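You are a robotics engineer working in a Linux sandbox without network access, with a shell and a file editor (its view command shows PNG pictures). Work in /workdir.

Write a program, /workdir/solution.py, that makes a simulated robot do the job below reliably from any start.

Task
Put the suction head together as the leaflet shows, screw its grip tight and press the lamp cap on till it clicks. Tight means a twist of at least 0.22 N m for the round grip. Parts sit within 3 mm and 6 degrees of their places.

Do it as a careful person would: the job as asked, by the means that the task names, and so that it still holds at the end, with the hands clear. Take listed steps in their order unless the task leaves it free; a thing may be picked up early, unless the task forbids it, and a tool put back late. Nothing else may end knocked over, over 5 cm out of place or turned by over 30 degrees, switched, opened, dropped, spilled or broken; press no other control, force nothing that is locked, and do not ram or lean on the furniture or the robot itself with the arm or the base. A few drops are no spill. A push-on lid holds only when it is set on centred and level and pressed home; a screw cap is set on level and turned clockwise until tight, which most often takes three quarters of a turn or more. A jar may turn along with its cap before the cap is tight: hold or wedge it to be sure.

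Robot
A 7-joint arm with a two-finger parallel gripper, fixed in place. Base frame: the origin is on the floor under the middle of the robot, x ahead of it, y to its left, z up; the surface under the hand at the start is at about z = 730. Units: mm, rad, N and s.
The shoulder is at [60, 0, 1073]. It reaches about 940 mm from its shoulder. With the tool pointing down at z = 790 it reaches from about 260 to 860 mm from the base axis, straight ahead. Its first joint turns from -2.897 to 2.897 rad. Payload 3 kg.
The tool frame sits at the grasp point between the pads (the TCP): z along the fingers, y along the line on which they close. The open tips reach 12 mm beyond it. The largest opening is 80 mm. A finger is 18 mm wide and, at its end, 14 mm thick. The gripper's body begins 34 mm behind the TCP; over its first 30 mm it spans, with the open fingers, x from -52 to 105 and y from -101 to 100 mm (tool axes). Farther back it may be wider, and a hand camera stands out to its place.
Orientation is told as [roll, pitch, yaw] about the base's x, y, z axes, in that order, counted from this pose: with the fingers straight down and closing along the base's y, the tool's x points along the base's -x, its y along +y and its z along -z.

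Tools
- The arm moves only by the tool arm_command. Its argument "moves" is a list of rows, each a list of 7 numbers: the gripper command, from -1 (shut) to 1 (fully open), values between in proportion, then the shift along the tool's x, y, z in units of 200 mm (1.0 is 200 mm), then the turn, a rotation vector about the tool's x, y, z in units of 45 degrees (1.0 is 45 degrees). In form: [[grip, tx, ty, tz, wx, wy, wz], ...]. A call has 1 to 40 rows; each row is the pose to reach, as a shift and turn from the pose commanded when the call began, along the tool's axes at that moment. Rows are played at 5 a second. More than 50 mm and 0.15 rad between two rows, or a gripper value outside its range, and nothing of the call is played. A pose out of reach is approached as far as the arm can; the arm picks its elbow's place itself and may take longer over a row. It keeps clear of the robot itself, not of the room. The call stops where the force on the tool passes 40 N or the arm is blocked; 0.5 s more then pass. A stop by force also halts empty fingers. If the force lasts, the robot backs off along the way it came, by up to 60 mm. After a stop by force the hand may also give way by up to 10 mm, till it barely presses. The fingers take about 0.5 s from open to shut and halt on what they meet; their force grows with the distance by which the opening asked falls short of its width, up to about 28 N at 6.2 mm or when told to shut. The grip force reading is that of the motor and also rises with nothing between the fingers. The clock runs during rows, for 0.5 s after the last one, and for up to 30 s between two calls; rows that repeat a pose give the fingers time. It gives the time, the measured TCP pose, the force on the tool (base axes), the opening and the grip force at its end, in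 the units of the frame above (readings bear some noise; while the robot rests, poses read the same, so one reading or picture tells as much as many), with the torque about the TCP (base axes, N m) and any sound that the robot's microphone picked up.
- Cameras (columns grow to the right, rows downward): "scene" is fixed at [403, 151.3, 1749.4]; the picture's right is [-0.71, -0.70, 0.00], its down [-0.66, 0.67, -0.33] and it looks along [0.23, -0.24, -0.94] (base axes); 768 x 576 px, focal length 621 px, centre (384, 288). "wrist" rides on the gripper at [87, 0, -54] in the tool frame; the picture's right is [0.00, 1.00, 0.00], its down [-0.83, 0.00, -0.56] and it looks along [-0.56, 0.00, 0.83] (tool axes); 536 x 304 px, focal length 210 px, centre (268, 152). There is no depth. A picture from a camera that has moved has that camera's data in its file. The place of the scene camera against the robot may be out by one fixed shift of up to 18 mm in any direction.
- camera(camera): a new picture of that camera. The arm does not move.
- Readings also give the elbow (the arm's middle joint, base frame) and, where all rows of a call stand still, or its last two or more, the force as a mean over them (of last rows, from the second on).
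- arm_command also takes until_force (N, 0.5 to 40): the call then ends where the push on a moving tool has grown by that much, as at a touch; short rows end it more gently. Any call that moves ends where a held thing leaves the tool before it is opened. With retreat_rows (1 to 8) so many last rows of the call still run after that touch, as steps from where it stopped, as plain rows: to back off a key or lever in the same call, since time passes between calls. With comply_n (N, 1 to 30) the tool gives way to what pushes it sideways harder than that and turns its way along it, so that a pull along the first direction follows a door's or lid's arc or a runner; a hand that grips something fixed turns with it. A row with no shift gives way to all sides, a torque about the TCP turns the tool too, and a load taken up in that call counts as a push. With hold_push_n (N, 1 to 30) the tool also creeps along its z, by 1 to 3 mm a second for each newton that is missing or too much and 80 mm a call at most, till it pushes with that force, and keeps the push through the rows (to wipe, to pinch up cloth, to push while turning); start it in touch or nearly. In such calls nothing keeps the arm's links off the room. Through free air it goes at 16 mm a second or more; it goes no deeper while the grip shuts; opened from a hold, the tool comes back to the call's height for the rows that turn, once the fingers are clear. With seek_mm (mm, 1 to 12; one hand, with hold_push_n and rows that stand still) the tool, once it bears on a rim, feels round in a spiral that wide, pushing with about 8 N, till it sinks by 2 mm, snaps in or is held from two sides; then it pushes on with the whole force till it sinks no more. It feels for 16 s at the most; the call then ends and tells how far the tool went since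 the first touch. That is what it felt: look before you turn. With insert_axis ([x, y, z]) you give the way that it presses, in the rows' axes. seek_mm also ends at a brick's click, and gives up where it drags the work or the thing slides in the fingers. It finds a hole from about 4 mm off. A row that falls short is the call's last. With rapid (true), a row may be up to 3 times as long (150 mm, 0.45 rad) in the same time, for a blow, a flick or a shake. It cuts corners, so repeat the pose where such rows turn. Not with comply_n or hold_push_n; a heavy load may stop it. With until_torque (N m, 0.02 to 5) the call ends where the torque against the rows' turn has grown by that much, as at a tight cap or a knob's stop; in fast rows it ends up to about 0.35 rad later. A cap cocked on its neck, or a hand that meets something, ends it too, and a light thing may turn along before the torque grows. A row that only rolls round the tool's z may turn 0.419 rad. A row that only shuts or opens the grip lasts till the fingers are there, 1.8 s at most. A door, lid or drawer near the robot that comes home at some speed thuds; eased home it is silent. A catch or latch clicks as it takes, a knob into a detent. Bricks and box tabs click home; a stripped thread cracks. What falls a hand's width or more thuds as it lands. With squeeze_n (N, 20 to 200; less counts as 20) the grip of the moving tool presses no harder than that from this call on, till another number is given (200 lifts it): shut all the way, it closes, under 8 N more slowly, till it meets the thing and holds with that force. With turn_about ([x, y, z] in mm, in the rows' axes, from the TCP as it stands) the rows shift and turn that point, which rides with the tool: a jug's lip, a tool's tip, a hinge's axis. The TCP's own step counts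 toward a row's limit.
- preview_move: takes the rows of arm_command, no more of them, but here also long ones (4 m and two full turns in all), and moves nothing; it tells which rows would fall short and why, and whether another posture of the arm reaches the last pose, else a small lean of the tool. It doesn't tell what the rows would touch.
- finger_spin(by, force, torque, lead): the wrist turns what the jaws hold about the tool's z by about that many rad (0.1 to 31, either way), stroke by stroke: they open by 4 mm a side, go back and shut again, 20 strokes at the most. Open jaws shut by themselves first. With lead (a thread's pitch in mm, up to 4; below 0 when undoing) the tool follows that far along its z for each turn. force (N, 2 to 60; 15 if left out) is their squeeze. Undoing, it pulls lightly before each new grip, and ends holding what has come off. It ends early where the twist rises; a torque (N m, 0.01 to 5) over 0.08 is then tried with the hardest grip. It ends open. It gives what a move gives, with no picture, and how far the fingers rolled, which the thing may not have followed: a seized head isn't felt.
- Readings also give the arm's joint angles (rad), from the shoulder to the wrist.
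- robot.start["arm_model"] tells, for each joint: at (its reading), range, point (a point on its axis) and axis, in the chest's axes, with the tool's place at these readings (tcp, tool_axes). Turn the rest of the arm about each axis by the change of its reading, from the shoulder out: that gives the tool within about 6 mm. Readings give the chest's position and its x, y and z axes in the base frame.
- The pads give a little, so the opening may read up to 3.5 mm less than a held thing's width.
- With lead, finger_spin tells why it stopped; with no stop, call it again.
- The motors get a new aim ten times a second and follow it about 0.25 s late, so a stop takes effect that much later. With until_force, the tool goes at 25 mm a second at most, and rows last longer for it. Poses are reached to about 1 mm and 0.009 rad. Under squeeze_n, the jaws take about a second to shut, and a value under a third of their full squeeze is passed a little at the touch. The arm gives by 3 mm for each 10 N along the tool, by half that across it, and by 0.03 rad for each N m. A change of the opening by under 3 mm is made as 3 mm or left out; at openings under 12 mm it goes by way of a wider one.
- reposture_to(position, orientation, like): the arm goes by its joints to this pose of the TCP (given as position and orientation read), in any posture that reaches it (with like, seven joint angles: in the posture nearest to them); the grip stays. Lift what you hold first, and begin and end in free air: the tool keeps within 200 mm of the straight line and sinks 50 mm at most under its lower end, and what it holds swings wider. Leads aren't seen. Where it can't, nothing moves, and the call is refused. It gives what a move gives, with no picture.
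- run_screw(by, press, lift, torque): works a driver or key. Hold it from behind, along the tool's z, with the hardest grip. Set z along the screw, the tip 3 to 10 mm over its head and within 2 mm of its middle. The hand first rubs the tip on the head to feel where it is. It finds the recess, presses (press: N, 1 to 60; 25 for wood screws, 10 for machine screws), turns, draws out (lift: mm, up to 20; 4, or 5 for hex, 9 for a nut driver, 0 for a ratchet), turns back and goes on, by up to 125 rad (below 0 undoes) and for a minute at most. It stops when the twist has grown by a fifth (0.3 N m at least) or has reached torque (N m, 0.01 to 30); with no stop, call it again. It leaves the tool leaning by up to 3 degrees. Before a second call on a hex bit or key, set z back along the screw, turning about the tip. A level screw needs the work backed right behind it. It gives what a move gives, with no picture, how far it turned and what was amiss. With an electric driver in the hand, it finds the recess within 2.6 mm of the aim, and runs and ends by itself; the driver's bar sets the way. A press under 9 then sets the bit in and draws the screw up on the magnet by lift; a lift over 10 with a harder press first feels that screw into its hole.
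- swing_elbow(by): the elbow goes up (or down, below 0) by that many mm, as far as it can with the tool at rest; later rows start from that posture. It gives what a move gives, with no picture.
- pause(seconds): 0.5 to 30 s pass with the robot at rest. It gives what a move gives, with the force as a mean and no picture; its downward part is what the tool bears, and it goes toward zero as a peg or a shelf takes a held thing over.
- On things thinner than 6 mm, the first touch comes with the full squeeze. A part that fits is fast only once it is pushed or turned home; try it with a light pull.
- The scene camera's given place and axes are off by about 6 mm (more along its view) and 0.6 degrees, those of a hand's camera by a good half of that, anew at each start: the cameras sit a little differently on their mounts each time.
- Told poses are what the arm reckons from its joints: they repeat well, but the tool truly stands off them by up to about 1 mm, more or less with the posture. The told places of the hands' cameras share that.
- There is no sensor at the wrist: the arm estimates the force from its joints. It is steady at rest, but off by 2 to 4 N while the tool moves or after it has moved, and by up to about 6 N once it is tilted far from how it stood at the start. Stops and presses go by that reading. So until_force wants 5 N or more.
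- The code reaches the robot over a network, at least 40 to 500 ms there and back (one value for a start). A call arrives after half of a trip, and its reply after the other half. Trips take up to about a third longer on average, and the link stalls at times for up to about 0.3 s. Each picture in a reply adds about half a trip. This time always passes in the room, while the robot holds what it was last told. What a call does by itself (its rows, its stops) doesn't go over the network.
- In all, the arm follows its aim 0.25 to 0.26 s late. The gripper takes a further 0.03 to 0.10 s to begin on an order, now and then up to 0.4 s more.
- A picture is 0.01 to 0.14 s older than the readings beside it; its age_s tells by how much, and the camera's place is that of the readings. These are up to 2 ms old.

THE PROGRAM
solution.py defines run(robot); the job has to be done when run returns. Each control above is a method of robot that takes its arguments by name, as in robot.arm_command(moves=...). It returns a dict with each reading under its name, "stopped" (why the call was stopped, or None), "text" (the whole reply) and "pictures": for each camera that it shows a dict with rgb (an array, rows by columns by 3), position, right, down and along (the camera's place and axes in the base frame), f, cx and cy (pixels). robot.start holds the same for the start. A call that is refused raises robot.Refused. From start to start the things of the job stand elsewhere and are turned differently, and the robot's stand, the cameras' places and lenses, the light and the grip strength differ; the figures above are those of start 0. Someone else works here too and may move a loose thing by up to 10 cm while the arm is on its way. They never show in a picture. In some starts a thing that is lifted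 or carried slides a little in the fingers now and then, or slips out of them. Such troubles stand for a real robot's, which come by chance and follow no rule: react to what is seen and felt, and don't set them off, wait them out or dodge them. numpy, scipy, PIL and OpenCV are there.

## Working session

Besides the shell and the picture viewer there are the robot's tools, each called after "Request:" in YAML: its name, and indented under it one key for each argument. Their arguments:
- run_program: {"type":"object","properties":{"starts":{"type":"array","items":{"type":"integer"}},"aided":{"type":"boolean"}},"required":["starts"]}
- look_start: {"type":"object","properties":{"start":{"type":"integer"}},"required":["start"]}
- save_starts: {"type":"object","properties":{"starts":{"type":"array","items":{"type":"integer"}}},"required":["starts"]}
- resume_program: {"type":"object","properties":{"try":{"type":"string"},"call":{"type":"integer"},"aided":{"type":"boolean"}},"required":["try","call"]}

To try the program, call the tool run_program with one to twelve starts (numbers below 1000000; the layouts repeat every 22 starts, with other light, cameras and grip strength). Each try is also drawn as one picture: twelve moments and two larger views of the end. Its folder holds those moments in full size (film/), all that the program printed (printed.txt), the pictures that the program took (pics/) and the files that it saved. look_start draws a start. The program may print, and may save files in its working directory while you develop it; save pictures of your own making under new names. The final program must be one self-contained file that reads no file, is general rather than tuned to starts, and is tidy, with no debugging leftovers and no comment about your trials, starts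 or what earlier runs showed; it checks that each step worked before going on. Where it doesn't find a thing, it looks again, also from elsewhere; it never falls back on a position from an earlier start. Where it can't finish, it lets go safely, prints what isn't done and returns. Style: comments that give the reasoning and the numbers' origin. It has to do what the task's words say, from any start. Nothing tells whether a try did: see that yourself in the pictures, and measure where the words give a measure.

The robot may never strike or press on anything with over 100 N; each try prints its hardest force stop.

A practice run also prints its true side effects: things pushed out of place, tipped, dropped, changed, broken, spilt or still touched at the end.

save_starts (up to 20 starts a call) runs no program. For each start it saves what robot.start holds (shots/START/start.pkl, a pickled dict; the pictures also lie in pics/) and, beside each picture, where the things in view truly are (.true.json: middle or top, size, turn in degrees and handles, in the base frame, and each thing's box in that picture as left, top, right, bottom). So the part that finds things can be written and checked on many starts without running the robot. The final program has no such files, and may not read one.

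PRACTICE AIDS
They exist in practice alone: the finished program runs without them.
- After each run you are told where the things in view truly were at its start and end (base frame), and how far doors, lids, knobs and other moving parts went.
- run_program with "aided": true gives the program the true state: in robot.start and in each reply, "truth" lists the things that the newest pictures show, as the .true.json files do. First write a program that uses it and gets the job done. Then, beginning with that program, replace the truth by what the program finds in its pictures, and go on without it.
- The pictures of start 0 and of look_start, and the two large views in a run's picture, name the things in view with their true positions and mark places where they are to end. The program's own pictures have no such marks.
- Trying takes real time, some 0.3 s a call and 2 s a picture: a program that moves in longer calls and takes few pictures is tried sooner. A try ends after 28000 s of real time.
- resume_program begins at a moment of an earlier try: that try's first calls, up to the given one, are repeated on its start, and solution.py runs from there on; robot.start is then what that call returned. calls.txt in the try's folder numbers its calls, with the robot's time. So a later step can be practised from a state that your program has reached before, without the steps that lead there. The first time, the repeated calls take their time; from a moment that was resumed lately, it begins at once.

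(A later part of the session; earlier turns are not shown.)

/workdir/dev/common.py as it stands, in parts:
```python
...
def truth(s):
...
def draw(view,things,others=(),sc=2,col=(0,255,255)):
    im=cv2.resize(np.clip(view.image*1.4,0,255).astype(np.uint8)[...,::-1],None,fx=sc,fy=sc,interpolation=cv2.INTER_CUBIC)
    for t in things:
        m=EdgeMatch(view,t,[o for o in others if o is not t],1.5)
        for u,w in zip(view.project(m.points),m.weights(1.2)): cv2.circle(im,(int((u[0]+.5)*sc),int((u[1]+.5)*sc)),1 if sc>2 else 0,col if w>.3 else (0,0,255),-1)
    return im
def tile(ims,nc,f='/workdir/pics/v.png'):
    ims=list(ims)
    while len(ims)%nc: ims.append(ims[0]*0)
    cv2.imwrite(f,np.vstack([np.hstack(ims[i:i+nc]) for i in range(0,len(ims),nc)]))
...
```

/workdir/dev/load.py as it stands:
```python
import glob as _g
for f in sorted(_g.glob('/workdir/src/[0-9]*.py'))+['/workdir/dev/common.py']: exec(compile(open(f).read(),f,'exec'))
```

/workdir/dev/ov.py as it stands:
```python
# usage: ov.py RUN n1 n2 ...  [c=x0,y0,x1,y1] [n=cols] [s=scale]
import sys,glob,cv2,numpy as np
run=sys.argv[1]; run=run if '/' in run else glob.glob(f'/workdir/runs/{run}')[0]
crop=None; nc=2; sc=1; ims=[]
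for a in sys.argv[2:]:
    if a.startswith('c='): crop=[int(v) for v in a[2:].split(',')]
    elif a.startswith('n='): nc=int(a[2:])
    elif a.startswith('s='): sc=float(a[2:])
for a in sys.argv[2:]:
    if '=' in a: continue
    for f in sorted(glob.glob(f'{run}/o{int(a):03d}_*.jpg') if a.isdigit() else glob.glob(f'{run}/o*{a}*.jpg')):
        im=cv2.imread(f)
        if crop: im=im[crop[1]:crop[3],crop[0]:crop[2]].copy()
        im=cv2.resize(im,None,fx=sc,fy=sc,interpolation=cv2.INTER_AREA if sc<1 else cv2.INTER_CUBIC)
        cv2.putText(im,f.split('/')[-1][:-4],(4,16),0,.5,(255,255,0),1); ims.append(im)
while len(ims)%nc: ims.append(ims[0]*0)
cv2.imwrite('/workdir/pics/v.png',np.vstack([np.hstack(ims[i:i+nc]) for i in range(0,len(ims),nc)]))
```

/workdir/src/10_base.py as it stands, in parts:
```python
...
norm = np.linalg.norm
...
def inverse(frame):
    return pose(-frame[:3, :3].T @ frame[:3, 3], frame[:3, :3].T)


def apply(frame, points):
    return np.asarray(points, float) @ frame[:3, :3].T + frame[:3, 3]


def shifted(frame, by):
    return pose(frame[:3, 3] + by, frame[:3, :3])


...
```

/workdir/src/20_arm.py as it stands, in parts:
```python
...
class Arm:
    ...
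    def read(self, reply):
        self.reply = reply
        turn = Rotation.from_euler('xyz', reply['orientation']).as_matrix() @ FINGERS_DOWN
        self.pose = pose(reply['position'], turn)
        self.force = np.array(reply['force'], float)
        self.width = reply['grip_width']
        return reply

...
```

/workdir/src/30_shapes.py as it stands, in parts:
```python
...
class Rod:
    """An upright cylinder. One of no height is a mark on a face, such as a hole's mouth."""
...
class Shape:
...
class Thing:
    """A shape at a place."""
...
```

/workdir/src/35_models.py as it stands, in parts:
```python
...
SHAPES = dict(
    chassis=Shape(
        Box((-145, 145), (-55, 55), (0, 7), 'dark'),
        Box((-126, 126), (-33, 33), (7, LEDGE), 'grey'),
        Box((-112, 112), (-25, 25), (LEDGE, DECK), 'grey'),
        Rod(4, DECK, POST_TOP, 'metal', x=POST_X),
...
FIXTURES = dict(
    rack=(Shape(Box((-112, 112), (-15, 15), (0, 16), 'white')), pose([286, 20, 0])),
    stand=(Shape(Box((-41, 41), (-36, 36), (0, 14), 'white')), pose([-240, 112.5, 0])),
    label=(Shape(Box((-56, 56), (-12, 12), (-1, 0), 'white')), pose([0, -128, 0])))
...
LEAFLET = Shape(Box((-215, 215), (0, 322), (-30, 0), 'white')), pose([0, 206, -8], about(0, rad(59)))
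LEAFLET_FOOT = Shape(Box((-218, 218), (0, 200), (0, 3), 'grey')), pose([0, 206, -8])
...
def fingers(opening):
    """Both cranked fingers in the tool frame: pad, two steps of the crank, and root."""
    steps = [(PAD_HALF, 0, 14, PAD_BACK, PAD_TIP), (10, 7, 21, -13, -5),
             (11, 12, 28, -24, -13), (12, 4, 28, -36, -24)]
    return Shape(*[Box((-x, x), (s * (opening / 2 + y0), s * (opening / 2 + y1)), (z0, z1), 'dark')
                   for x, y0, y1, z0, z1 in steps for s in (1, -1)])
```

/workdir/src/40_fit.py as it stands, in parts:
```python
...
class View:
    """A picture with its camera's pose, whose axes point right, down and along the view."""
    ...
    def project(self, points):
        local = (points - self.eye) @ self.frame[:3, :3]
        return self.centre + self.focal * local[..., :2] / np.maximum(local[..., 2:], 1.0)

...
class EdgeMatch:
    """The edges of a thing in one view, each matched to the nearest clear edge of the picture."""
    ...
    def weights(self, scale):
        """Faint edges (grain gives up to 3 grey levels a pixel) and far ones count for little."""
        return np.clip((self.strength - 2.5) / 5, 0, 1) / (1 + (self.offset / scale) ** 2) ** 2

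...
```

View /workdir/runs/011_start0/film.png

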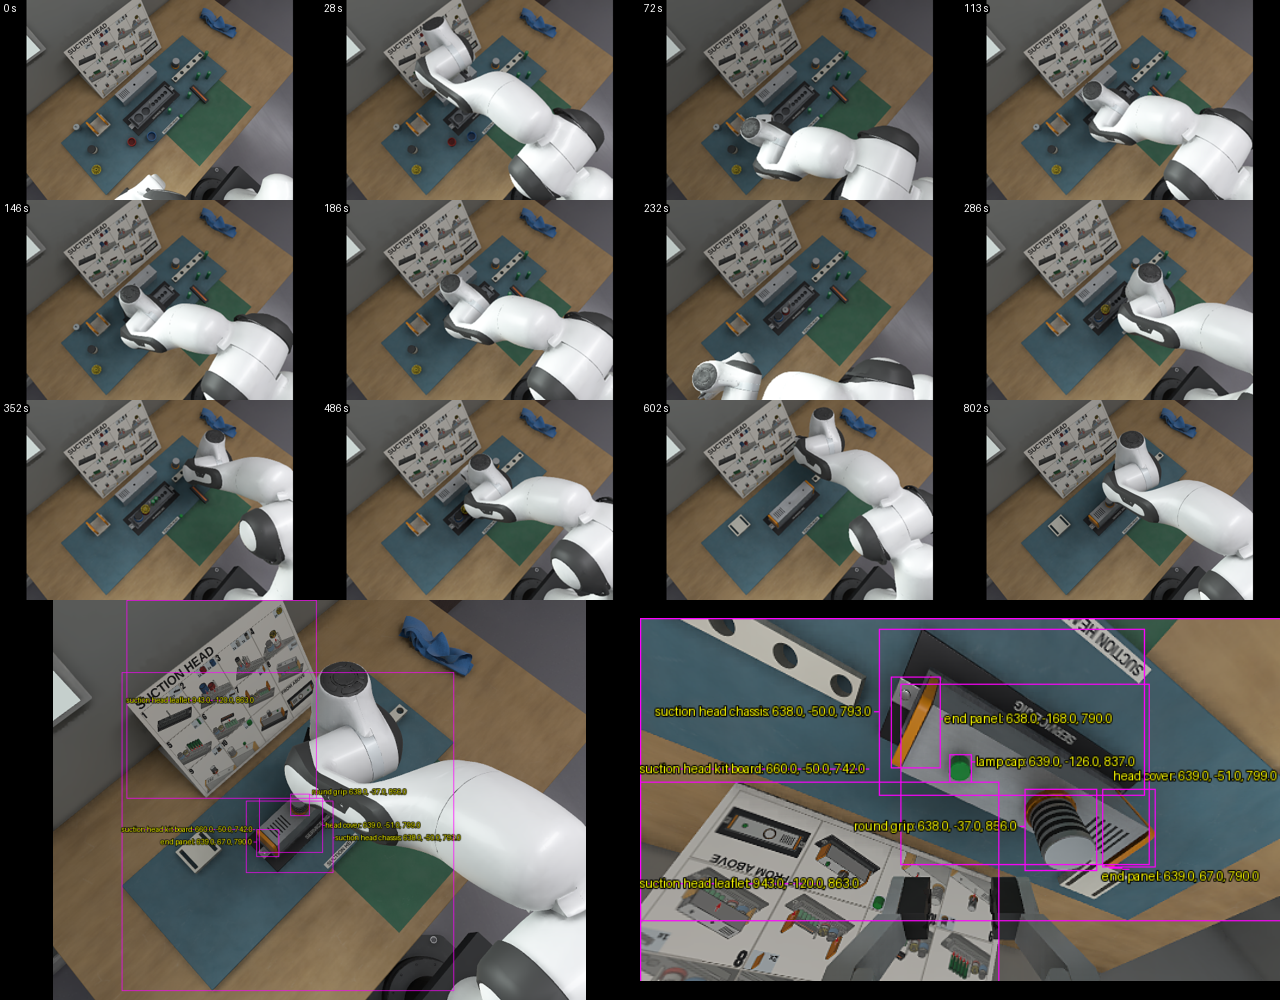

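```bash
cd /workdir; grep  -e 'STEP' -e lowered -e seek -e spin -e press -e seated -e CRASH runs/011_start4/log.txt | cut -c1-300 | sed -e 's/  */ /g' ; tail -12 runs/011_start0/calls.txt; grep -i -e click -e sound -r runs/011_start0/*.txt | head; tail -22 runs/011_start5/log.txt | head -10
```

```text
40 STEP mount -41.00
105 lowered False left -0.58 off [-0.23,0.29] [-1.1,-0.6,4.4] None
108 seated [-0.06,0.33,-0.76] 0.37 0.85
108 STEP cup -87.00
145 lowered True left 0.42 off [-0.36,0.73] [-0.5,-0.3,1.0] None
147 seated [-0.41,0.59,-0.66] 0.25 0.77
147 STEP motor -41.00
189 lowered True left 0.51 off [-0.04,0.94] [-0.3,-0.5,0.4] None
192 seated [-0.32,0.86,-0.19] 0.84 0.81
192 STEP filter -87.00
227 lowered True left 0.38 off [0.66,0.16] [-1.0,-0.1,0.9] None
230 seated [0.58,0.7,-0.14] 0.11 0.78
230 STEP impeller -41.00
262 lowered True left 0.86 off [-0.3,0.03] [-1.4,-1.0,0.3] None
264 seated [0.26,0.08,1.11] 0.25 0.88
264 STEP cell 8.00
310 lowered True left 17.56 off [0.6,0.59] [-0.6,-1.0,1.1] None
314 seek mean force: [-1.26,-0.82,4.77] | the tool went since the first touch: [-0.8,0.9,-17.9] | stopped in row 3: it sank and bears again,or is held from two sides; the commanded pose is now the measured one left -0.24 off [-0.65,0.36]
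317 seated [-1.03,1.38,-0.3] 1.52 0.68
317 STEP cell 29.00
359 lowered True left -0.10 off [0.54,0.33] [-1.0,-0.6,-0.1] None
362 seated [0.66,0.37,-0.51] 0.11 0.70
362 STEP cell 50.00
402 lowered True left 2.36 off [0.26,0.46] [-1.6,0.1,0.5] None
404 seated [-0.48,1.32,-0.43] 1.19 0.73
404 STEP cell 71.00
441 lowered True left 0.25 off [-0.61,0.21] [-0.7,0.5,0.4] None
444 seated [-1.26,1.04,-1.05] 1.19 0.76
444 STEP cell 92.00
487 lowered True left -0.03 off [-0.31,0.31] [-2.2,0.5,0.6] None
490 seated [-0.92,1.22,-0.26] 1.24 0.75
490 STEP bar 50.00
526 lowered True left 3.02 off [0.52,0.46] [-0.6,1.7,-0.3] None
529 seated [0.77,0.71,3.67] 0.21 0.87
529 STEP panel -118.00
575 lowered True left 2.94 off [-0.5,0.12] [-0.2,-0.4,0.5] None
577 seated [-0.05,0.11,2.89] 0.44 0.72
577 STEP panel 118.00
620 lowered True left 2.67 off [0.39,-0.1] [-1.9,-0.3,1.1] None
622 seated [-0.36,0.1,3.44] 0.57 0.72
622 STEP cover 0
667 lowered True left 0.59 off [-0.14,0.75] [-0.6,0.7,-1.8] None
670 seated [-0.56,0.84,0.67] 0.05 0.91
670 STEP grip -13.00
705 lowered True left 5.37 off [-0.06,0.31] [-1.5,0.3,1.7] None
711 seek mean force: [-1.17,0.09,7.52] | the tool went since the first touch: [-0.7,-0.7,0.0] | stopped in row 3: it sank and bears again,or is held from two sides; the commanded pose is now the measured one left 5.37 off [-0.08,-0.49]
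740 spin mean force: [-0.96,-0.09,0.26] | fingers rolled: 3.473 | strokes: 4 | stopped: it turns too hard,or the strokes slip,at about 0.27 N m [-0.03,-0.04,-0.06] left 1.75
742 seated [-4.52,-3.86,6.14] 5.92 0.45
742 STEP cap 75.00
775 lowered True left -0.64 off [-0.11,0.67] [-2.1,0.4,-0.9] None
776 press left -0.73
780 seated [-1.56,-0.45,-0.33] 1.08 0.72
546 789.9 s arm_command
547 789.9 s camera
548 791.1 s arm_command
549 791.1 s camera
550 792.3 s arm_command
551 793.5 s arm_command
552 796.0 s arm_command
553 797.3 s arm_command
554 799.3 s arm_command
555 800.4 s arm_command
556 800.5 s camera
557 802.0 s arm_command
122   held [-0.07,-0.02,-0.0]r[0.0,-0.0,0.0] 0.69 slid [-0.59,-0.02,0.19]r[0.0,-0.3,0.0] 0.70 41.00
122   chassis [-0.37,1.52,-0.03]r[0.0,0.0,0.1] 0.68
128   lowered False left -0.90 off [0.06,0.21] [-1.0,-1.2,5.3] None
131   chassis [-0.1,1.35,0.1]r[0.0,0.0,0.1] 0.70
131   seated [-0.17,0.6,-0.96] 0.35 0.83
131 STEP motor -41.00
140   find motor motor@[297.8,802.3,766.1]/0 665.59 0.58
140 CRASH Traceback (most recent call last):
  File "solution.py",line 1532,in run
    _run(robot)
```

```bash
cd /workdir; grep -e ' held ' -e ' chassis ' -e 'before grip' -e STEP runs/011_start0/log.txt | sed -e 's/  */ /g' -e 's/^[0-9]* //' | awk '{ if ($1=="held") print $1,$2,$3,$5,$6; else print }' | cut -c1-130 | sed -n '1,200p' | awk 'NR<=28 || NR>105'
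```

```text
mount [-0.67,-1.1,-1.55]r[0.1,0.2,-0.1] chassis chassis@[639.9,-49.8,792.7]/0 [0.84,0.92,0.9,0.91]
STEP mount -41.00
before grip [0.51,0.4,0.04] 0.02
before grip [-0.17,-0.26,-0.35] 0.82
held [-0.11,-0.06,-0.01]r[0.0,-0.1,0.0] 0.72 [-1.46,-0.06,0.49]r[0.0,-1.0,0.0] 0.78
held [-0.1,-0.05,-0.01]r[0.0,-0.1,0.0] 0.74 [-1.34,-0.05,0.48]r[0.0,-0.9,0.0] 0.80
held [-0.02,-0.02,-0.0]r[0.0,-0.0,0.0] 0.76 [-0.5,-0.02,0.18]r[0.0,-0.5,0.0] 0.78
chassis [0.01,-0.03,0.12]r[-0.0,-0.0,0.0] 0.84
held [-0.05,-0.01,-0.01]r[0.0,-0.1,0.0] 0.76 [-0.54,-0.01,0.06]r[0.0,-0.7,0.0] 0.79
chassis [0.17,0.15,0.12]r[-0.0,-0.0,0.1] 0.82
chassis [-0.09,-0.21,0.08]r[-0.0,-0.0,0.0] 0.80
STEP cup -87.00
before grip [0.36,0.21,-0.3] 0.63
held [0.07,-0.01,0.02]r[-0.0,-0.0,0.0] 0.59 [-0.61,-0.0,-0.19]r[-0.0,-1.0,-0.0] 0.60
held [-0.1,-0.05,0.0]r[0.0,-0.1,0.0] 0.54 [-0.56,-0.05,-0.44]r[0.0,-1.1,0.0] 0.67
held [0.04,0.0,0.0]r[-0.0,0.0,-0.0] 0.61 [0.15,0.03,0.76]r[-0.0,1.0,-0.0] 0.69
chassis [0.1,-0.1,0.0]r[0.0,0.0,-0.0] 0.74
held [0.07,0.01,0.01]r[-0.0,0.0,-0.0] 0.63 [0.19,0.03,0.68]r[-0.0,1.0,-0.0] 0.70
chassis [0.28,-0.13,0.04]r[-0.0,-0.0,0.0] 0.76
chassis [0.21,-0.05,0.18]r[0.0,0.0,-0.0] 0.74
STEP motor -41.00
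before grip [0.18,0.51,-0.27] 0.55
held [0.02,-0.02,-0.0]r[0.0,-0.0,0.0] 0.45 [-2.56,-0.0,0.48]r[-0.0,-2.1,-0.0] 0.52
held [0.01,-0.03,-0.0]r[-0.0,-0.0,-0.0] 0.58 [-2.42,-0.02,0.54]r[-0.0,-2.0,0.0] 0.61
held [-0.0,0.02,-0.01]r[-0.0,-0.0,-0.0] 0.61 [-2.01,0.04,0.26]r[-0.0,-1.8,-0.0] 0.69
chassis [0.03,0.04,0.15]r[-0.0,-0.0,0.0] 0.81
held [-0.03,0.02,-0.01]r[-0.0,-0.0,-0.0] 0.62 [-1.98,0.04,0.18]r[-0.0,-1.8,-0.0] 0.70
chassis [0.13,0.1,0.06]r[0.0,0.0,-0.1] 0.76
held [0.09,0.0,-0.01]r[0.0,0.1,-0.0] 0.78 [0.22,0.0,0.03]r[0.0,0.4,-0.0] 0.80
chassis [0.27,-0.2,0.03]r[-0.0,-0.0,0.0] 0.78
held [0.14,0.0,-0.01]r[-0.0,0.1,-0.0] 0.78 [0.27,0.01,0.07]r[-0.0,0.4,-0.0] 0.80
chassis [0.35,-0.21,0.05]r[-0.0,-0.0,0.0] 0.83
chassis [0.44,-0.27,-0.14]r[-0.0,-0.0,0.0] 0.83
STEP panel 118.00
before grip [-0.02,-0.21,-0.15] 0.70
held [-0.13,-0.05,-0.02]r[0.0,0.0,0.0] 0.69 [0.4,-0.03,0.34]r[0.0,1.0,0.0] 0.74
held [-0.19,-0.05,-0.0]r[0.0,-0.0,0.0] 0.74 [-0.42,-0.04,0.32]r[0.0,0.3,0.0] 0.77
held [0.16,-0.01,-0.0]r[0.0,0.1,0.0] 0.78 [0.28,-0.01,0.12]r[0.0,0.4,0.0] 0.79
chassis [-0.5,0.15,-0.07]r[-0.0,-0.0,0.0] 0.78
held [0.06,-0.01,-0.01]r[0.0,0.1,0.0] 0.78 [0.1,-0.01,0.07]r[0.0,0.2,0.0] 0.79
chassis [-0.73,0.05,0.03]r[-0.0,-0.0,0.0] 0.76
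chassis [-0.38,0.49,-0.03]r[0.0,0.0,-0.0] 0.78
STEP cover 0
before grip [0.34,0.5,-0.32] 0.90
held [0.07,-0.03,-0.01]r[-0.0,0.1,0.0] 0.73 [1.87,-0.04,-0.21]r[0.0,-0.0,-0.0] 0.74
held [-0.01,-0.02,-0.0]r[0.0,0.0,0.0] 0.76 [-0.68,-0.02,-0.05]r[0.0,-0.0,0.0] 0.76
held [-0.0,-0.02,-0.0]r[0.0,0.0,0.0] 0.70 [3.63,-0.01,0.01]r[0.0,-0.0,0.0] 0.67
chassis [-0.38,0.49,-0.03]r[0.0,0.0,-0.0] 0.00
held [-0.05,-0.01,0.0]r[-0.0,-0.0,0.0] 0.74 [3.59,-0.01,0.04]r[0.0,-0.0,0.0] 0.73
chassis [-0.38,0.49,-0.03]r[0.0,0.0,-0.0] 0.00
chassis [0.18,0.14,-0.32]r[-0.0,-0.0,0.0] 0.61
STEP grip -13.00
before grip [0.26,-0.05,-0.46] 0.73
held [-0.31,-0.01,-0.02]r[0.0,-0.1,-0.0] 0.61 [-0.85,-0.01,-0.13]r[-0.0,-0.7,0.0] 0.66
held [-0.08,-0.0,-0.01]r[-0.0,-0.1,-0.0] 0.62 [-0.58,0.0,-0.03]r[-0.0,-0.5,-0.0] 0.62
held [-0.12,0.02,-0.01]r[-0.0,-0.1,-0.0] 0.63 [-0.25,0.03,-0.2]r[-0.0,-0.5,-0.0] 0.64
chassis [-0.23,-0.18,-0.06]r[0.0,0.0,-0.0] 0.82
held [-0.06,0.0,-0.01]r[0.0,-0.1,0.0] 0.64 [-0.04,0.01,-0.26]r[0.0,-0.4,0.0] 0.65
chassis [-0.38,-0.34,-0.03]r[-0.0,-0.0,0.0] 0.80
chassis [-0.19,-1.67,-0.1]r[-0.0,-0.0,0.1] 0.90
STEP cap 75.00
before grip [-0.49,-0.1,0.1] 0.60
held [-0.01,0.0,-0.0]r[-0.0,-0.0,-0.0] 0.36 [-1.75,-0.01,0.42]r[0.0,2.4,0.0] 0.58
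held [-0.01,-0.01,0.0]r[0.0,0.0,0.0] 0.64 [-2.43,-0.01,1.73]r[0.0,-0.2,0.0] 0.77
held [-0.0,-0.0,-0.0]r[0.0,-0.0,0.0] 0.75 [0.31,-0.0,-0.25]r[-0.0,-0.1,0.0] 0.74
chassis [0.12,-1.59,0.07]r[-0.0,-0.0,0.1] 0.69
held [-0.0,-0.0,-0.0]r[-0.0,-0.0,0.0] 0.74 [0.46,0.0,-0.36]r[-0.0,-0.1,-0.0] 0.75
chassis [0.29,-1.55,0.17]r[-0.0,-0.0,0.1] 0.67
seek mean force: [2.36,0.98,4.96] | the tool went since the first touch: [2.4,0.1,-6.4] | heard: snap | stopped in row 3: it sank 
chassis [0.23,-1.6,0.22]r[-0.0,-0.0,0.1] 0.66
```

```bash
cd /workdir; ls runs/011_start0 | grep hover | awk -F_ '{print $1,$3}' | tr '\n' ' '; python3 dev/ov.py 011_start0 $(for k in mount cup motor filter impeller cell bar panel cover grip cap; do ls runs/011_start0 | grep "hover_$k" | tail -1 | cut -c2-4; done) c=336,0,736,360 n=4
```

```text
o012 mount.jpg o014 mount.jpg o022 cup.jpg o024 cup.jpg o032 motor.jpg o034 motor.jpg o042 filter.jpg o044 filter.jpg o052 impeller.jpg o054 impeller.jpg o062 cell.jpg o064 cell.jpg o072 cell.jpg o074 cell.jpg o082 cell.jpg o084 cell.jpg o092 cell.jpg o094 cell.jpg o102 cell.jpg o104 cell.jpg o112 bar.jpg o114 bar.jpg o122 panel.jpg o124 panel.jpg o132 panel.jpg o134 panel.jpg o142 cover.jpg o144 cover.jpg o152 grip.jpg o154 grip.jpg o162 cap.jpg o164 cap.jpg 
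```

View /workdir/pics/v.png

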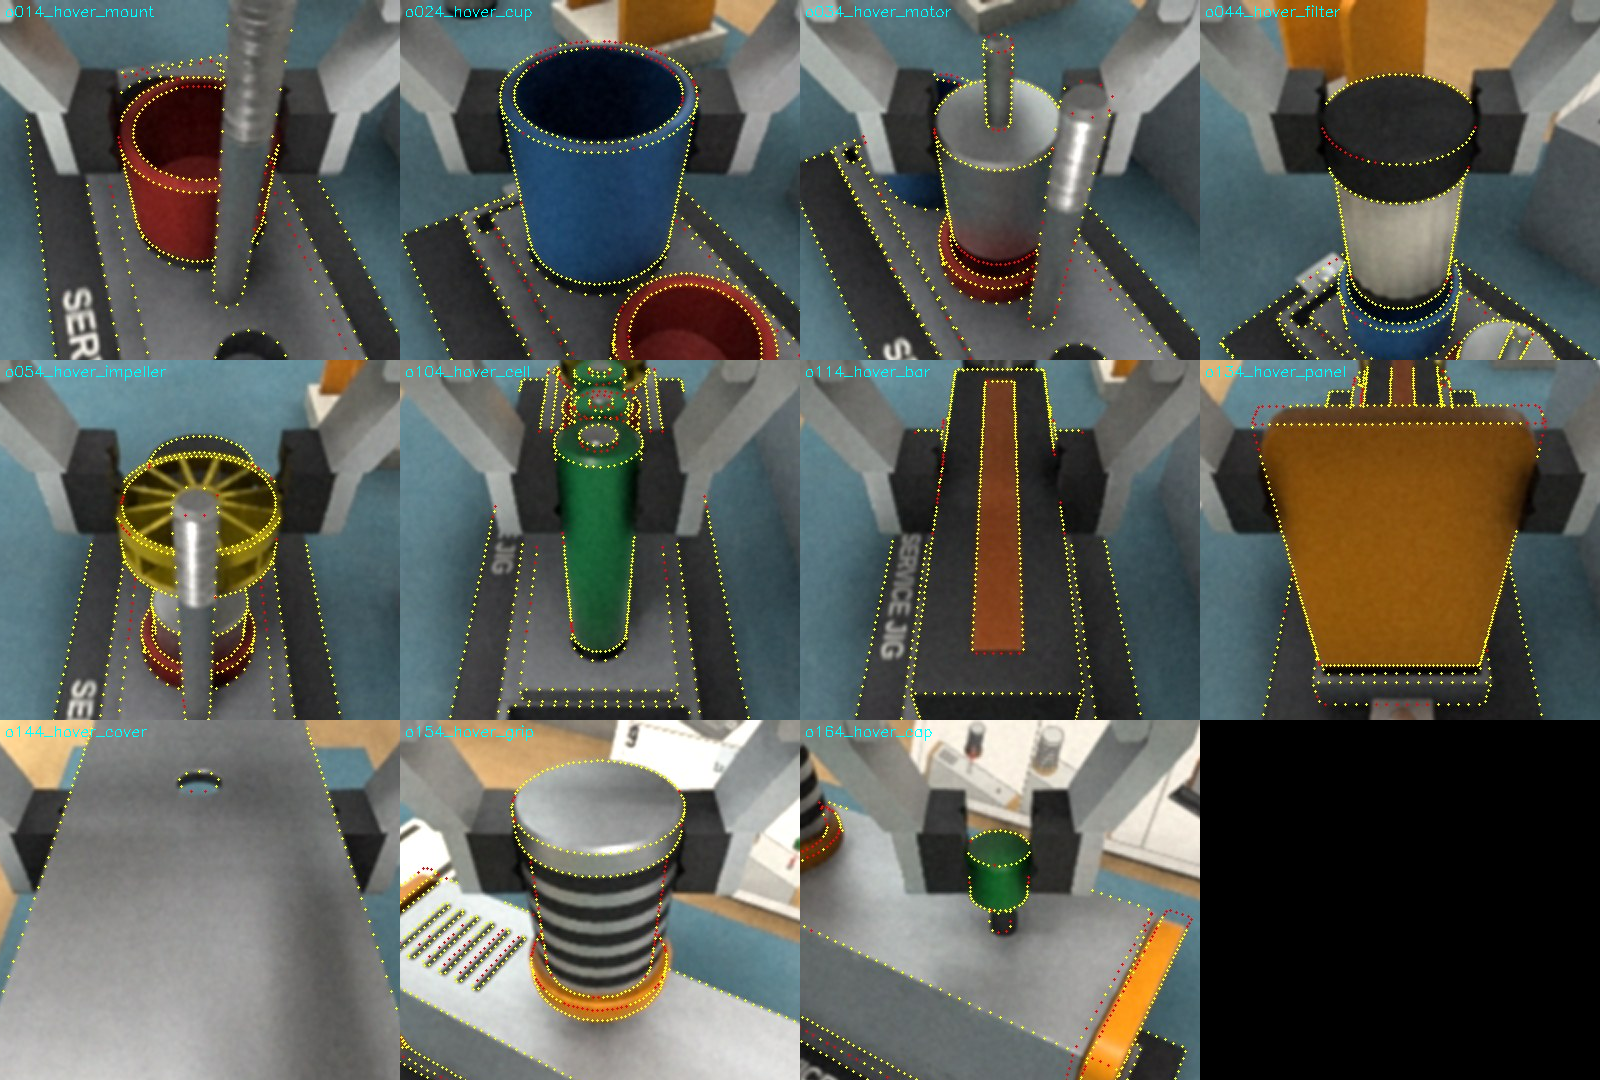

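```bash
cd /workdir; cat >> dev/common.py <<'E'

def load_run(run):
    """records of a dev run: each with .view, .things, .held"""
    recs=pickle.load(open(f'/workdir/runs/{run}/views.pkl','rb')); pics={}
    for f in sorted(glob.glob(f'/workdir/runs/{run}/pics/*_wrist.json'))[1:]:
        c=json.load(open(f)); pics.setdefault(tuple(c['position']),[]).append((f,c))
    for r in recs:
        f,c=pics[tuple(np.round(r['key'],1).tolist())].pop(0); r['file']=f[:-4]+'png'; r['c']=c
    return recs
def shape_of(k):
    return SHAPES.get(k) or dict({n:s for n,(s,_) in FIXTURES.items()},leaflet=LEAFLET[0],foot=LEAFLET_FOOT[0])[k]
def unpack(l): return [Thing(shape_of(k),f,k) for k,f in l]
def rview(r):
    c=dict(r['c']); c['rgb']=np.array(Image.open(r['file']).convert('RGB'))
    return View(c,r['tool']@r['mount'],Thing(fingers(max(r['width'],0)),r['tool']),r['gain'])
E
cat > /tmp/a.py <<'E'
exec(open('/workdir/dev/load.py').read())
ims=[]
for run in ('011_start0','011_start4'):
    R=load_run(run)
    for kind in ('cap','cell'):
        i=[n for n,r in enumerate(R) if r['held'] and r['held'][0][0]==kind][0]
        H=inverse(R[i]['tool'])@R[i]['held'][0][1]
        for r in (R[i-1],R[i],R[i+1],R[i+2]):
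            v=rview(r); t=Thing(SHAPES[kind],r['tool']@H if r['held'] else R[i]['held'][0][1],kind)
            im=draw(v,[t],sc=7); c=((v.project(apply(t.frame,[0,0,t.shape.high[2]-6]))+.5)*7).astype(int)
            ims.append(np.ascontiguousarray(cv2.getRectSubPix(im,(400,330),(float(c[0]),float(c[1])))[::-1,::-1]))
tile(ims[:12],4)
E
python3 /tmp/a.py
```

```text
(no output)
```

View /workdir/pics/v.png

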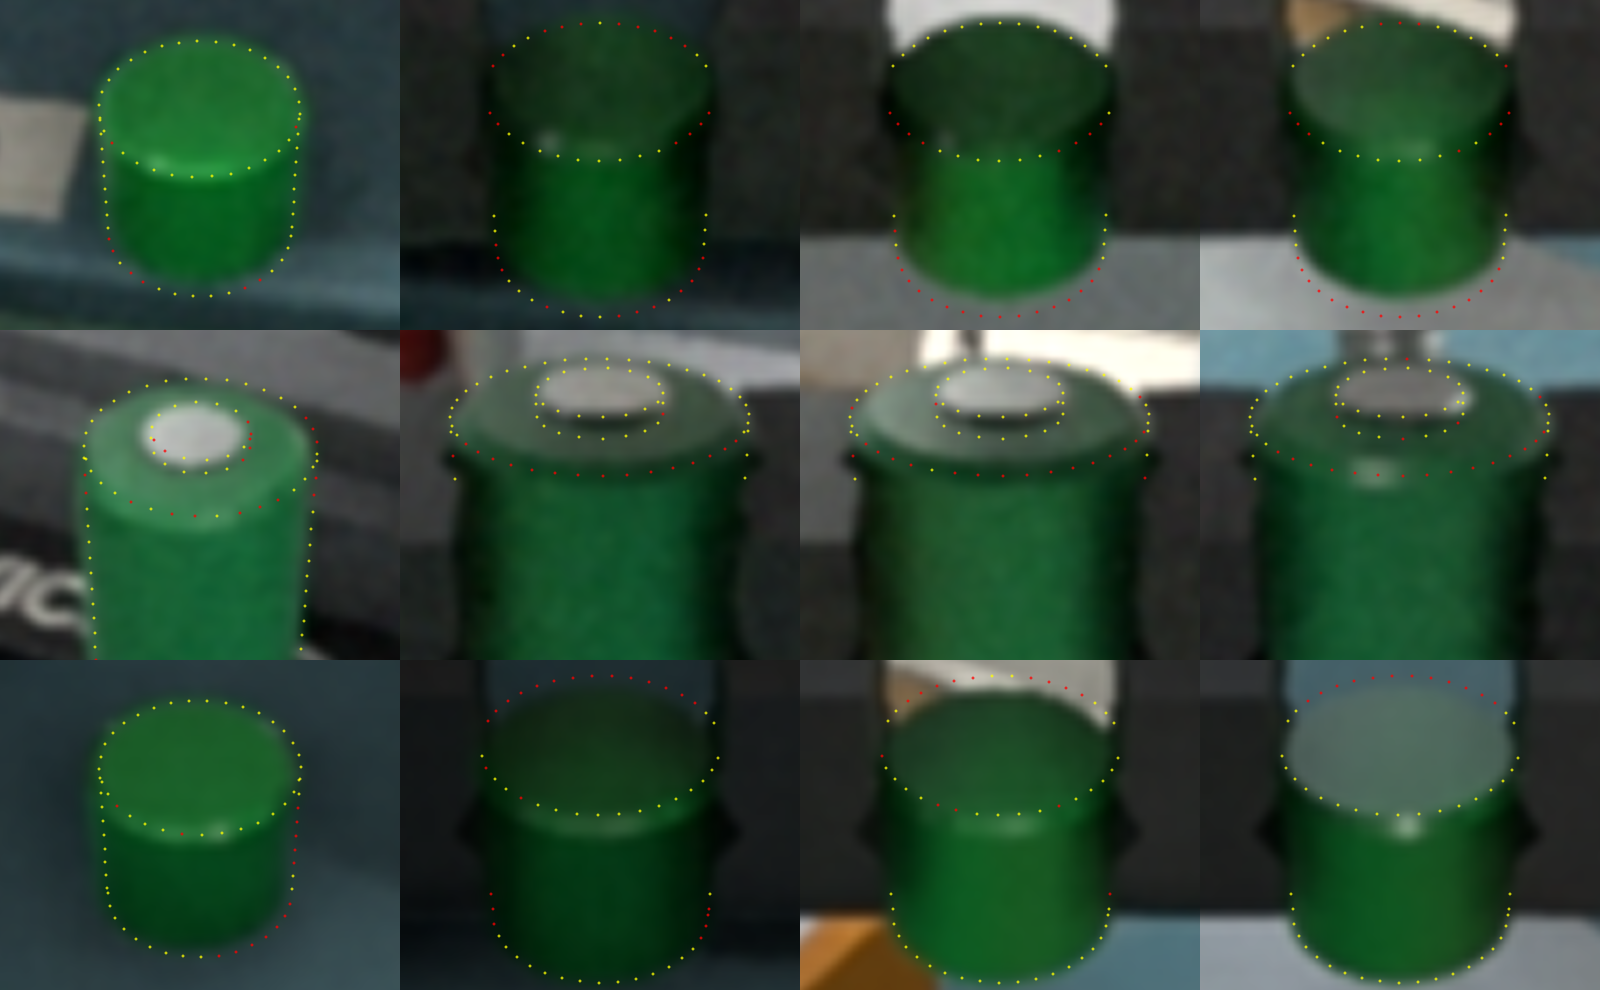

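```bash
cd /workdir; cat > /tmp/a.py <<'E'
exec(open('/workdir/dev/load.py').read())
print({n:t['size'] for n,t in truth(0)})
from scipy.optimize import minimize
M=dict(
 cap=(lambda r,a,b:Shape(Rod(r,a,b,'green')),[7.7,0.5,12]),
 cell=(lambda r,a,b,n,c:Shape(Rod(r,a,b,'green'),Rod(n,b,c,'grey')),[9,.3,63.8,3.8,65]),
 cup=(lambda r,a,b,i:Shape(Rod(r,a,b,'blue'),Rod(i,b,b,'blue')),[21,.3,42,18]),
 mount=(lambda r,a,b,i:Shape(Rod(r,a,b,'red'),Rod(i,b,b,'red')),[19,.3,28,15.5]),
 motor=(lambda r,a,b,s,c:Shape(Rod(r,a,b,'metal',top='grey'),Rod(s,b,c,'metal')),[14.9,.3,38,2.8,55]),
 filter=(lambda r,a,b,s,c:Shape(Rod(r,a,b,'white'),Rod(s,b,c,'dark')),[16.4,.3,44.5,17.5,55]),
 impeller=(lambda r,a,b,i,j:Shape(Rod(r,a,b,'yellow'),*[Rod(q,b,b,'yellow') for q in (i,j)]),[20,0,13,3.3,18.3]),
 grip=(lambda r,a,b,s,c,t,d:Shape(Rod(r,a,b,'orange'),Rod(s,b,c,'ribs'),Rod(t,c,d,'grey')),[20.5,0,5,17.6,47,18.2,52]))
data={}
for run in ('011_start0','011_start4','011_start5'):
    R=load_run(run)
    for i,r in enumerate(R):
        if r['held'] and not R[i-1]['held']:
            kind=r['held'][0][0]; F=r['held'][0][1]; H=inverse(r['tool'])@F
            if kind in M and len(data.setdefault(kind,[]))<4:
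                data[kind].append(([(rview(q),F) for q in R[i-3:i]],[(rview(q),q['tool']@H) for q in R[i+1:i+3]]))
for kind,(mk,x0) in M.items():
    x=np.array(x0,float)
    # Gauss-Newton over dims + per-sample xy shift (free and held separately)
    sh=np.zeros((len(data[kind]),2,3))
    for it in range(5):
        S=mk(*x); A=[];B=[];W=[]
        for n,pair in enumerate(data[kind]):
            for g,grp in enumerate(pair):
                for v,F in grp:
                    F=shifted(F,sh[n,g]); t=Thing(S,F); m=EdgeMatch(v,t,[],2.5 if it<2 else 1.5); p=apply(inverse(F),m.points); sl=m.slope@F[:3,:3]
                    J=np.zeros((len(p),len(x)+sh.size)); rr=norm(p[:,:2],axis=1)
                    for k,val in enumerate(x):
                        nm=mk.__code__.co_varnames[k]
                        if nm in 'abcd': J[:,k]=(np.abs(p[:,2]-val)<1e-3)*sl[:,2]
                        else: J[:,k]=(np.abs(rr-val)<1e-3)*(sl[:,:2]*p[:,:2]).sum(1)/rr
                    o=len(x)+6*n+3*g; J[:,o:o+3]=m.slope
                    A.append(J);B.append(m.offset);W.append(m.weights(1.2))
        A=np.vstack(A);B=np.concatenate(B);W=np.concatenate(W)
        pr=np.r_[np.ones(len(x))*.5,np.tile([3,3,1000],2*len(sh))]
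        d=np.linalg.solve(A.T*W@A+np.diag(pr),A.T*W@B-pr*np.r_[x-x0,sh.ravel()]); x+=d[:len(x)]; sh+=d[len(x):].reshape(sh.shape)
    print(kind,dict(zip(mk.__code__.co_varnames,x.round(2).tolist())),'support',W.mean().round(2),'held shifts',sh[:,1,:2].round(2).tolist())
E
python3 /tmp/a.py
```

```text
{'cup': [42.0, 42.0, 42.0], 'filter': [35.0, 35.0, 55.0], 'mount': [38.0, 38.0, 28.0], 'motor': [30.0, 30.0, 56.0], 'impeller': [40.0, 40.0, 13.0], 'cell': [18.0, 18.0, 65.0], 'bar': [112.0, 27.0, 13.0], 'panel': [8.0, 58.0, 85.0], 'cover': [225.0, 58.0, 75.0], 'grip': [42.0, 42.0, 52.0], 'cap': [16.0, 16.0, 13.0]}
cap {'r': 7.94, 'a': 1.52, 'b': 12.81} support 0.75 held shifts [[0.59, 0.11], [-0.2, -1.46]]
cell {'r': 8.97, 'a': 1.72, 'b': 63.55, 'n': 3.93, 'c': 65.26} support 0.67 held shifts [[-0.01, 0.02], [-0.08, 0.18], [0.3, 0.16], [0.17, -0.09]]
cup {'r': 20.97, 'a': 1.51, 'b': 42.12, 'i': 17.88} support 0.72 held shifts [[-0.26, -0.43], [0.05, -0.74], [0.25, 0.14]]
mount {'r': 18.94, 'a': 1.76, 'b': 28.16, 'i': 15.42} support 0.82 held shifts [[0.07, -0.19], [-0.06, -0.05], [0.28, 0.12]]
motor {'r': 14.84, 'a': 1.53, 'b': 37.83, 's': 2.89, 'c': 54.7} support 0.56 held shifts [[-0.02, 0.14], [-0.08, -0.26]]
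filter {'r': 16.55, 'a': 1.24, 'b': 44.55, 's': 17.31, 'c': 55.14} support 0.8 held shifts [[0.22, -0.1], [0.08, -0.23]]
impeller {'r': 20.01, 'a': 1.3, 'b': 13.39, 'i': 3.63, 'j': 18.19} support 0.76 held shifts [[-0.54, -0.95], [0.02, 0.16]]
grip {'r': 20.62, 'a': 1.12, 'b': 6.9, 's': 18.16, 'c': 47.23, 't': 18.16, 'd': 52.35} support 0.72 held shifts [[-0.25, -0.08], [-0.15, -0.12]]
```

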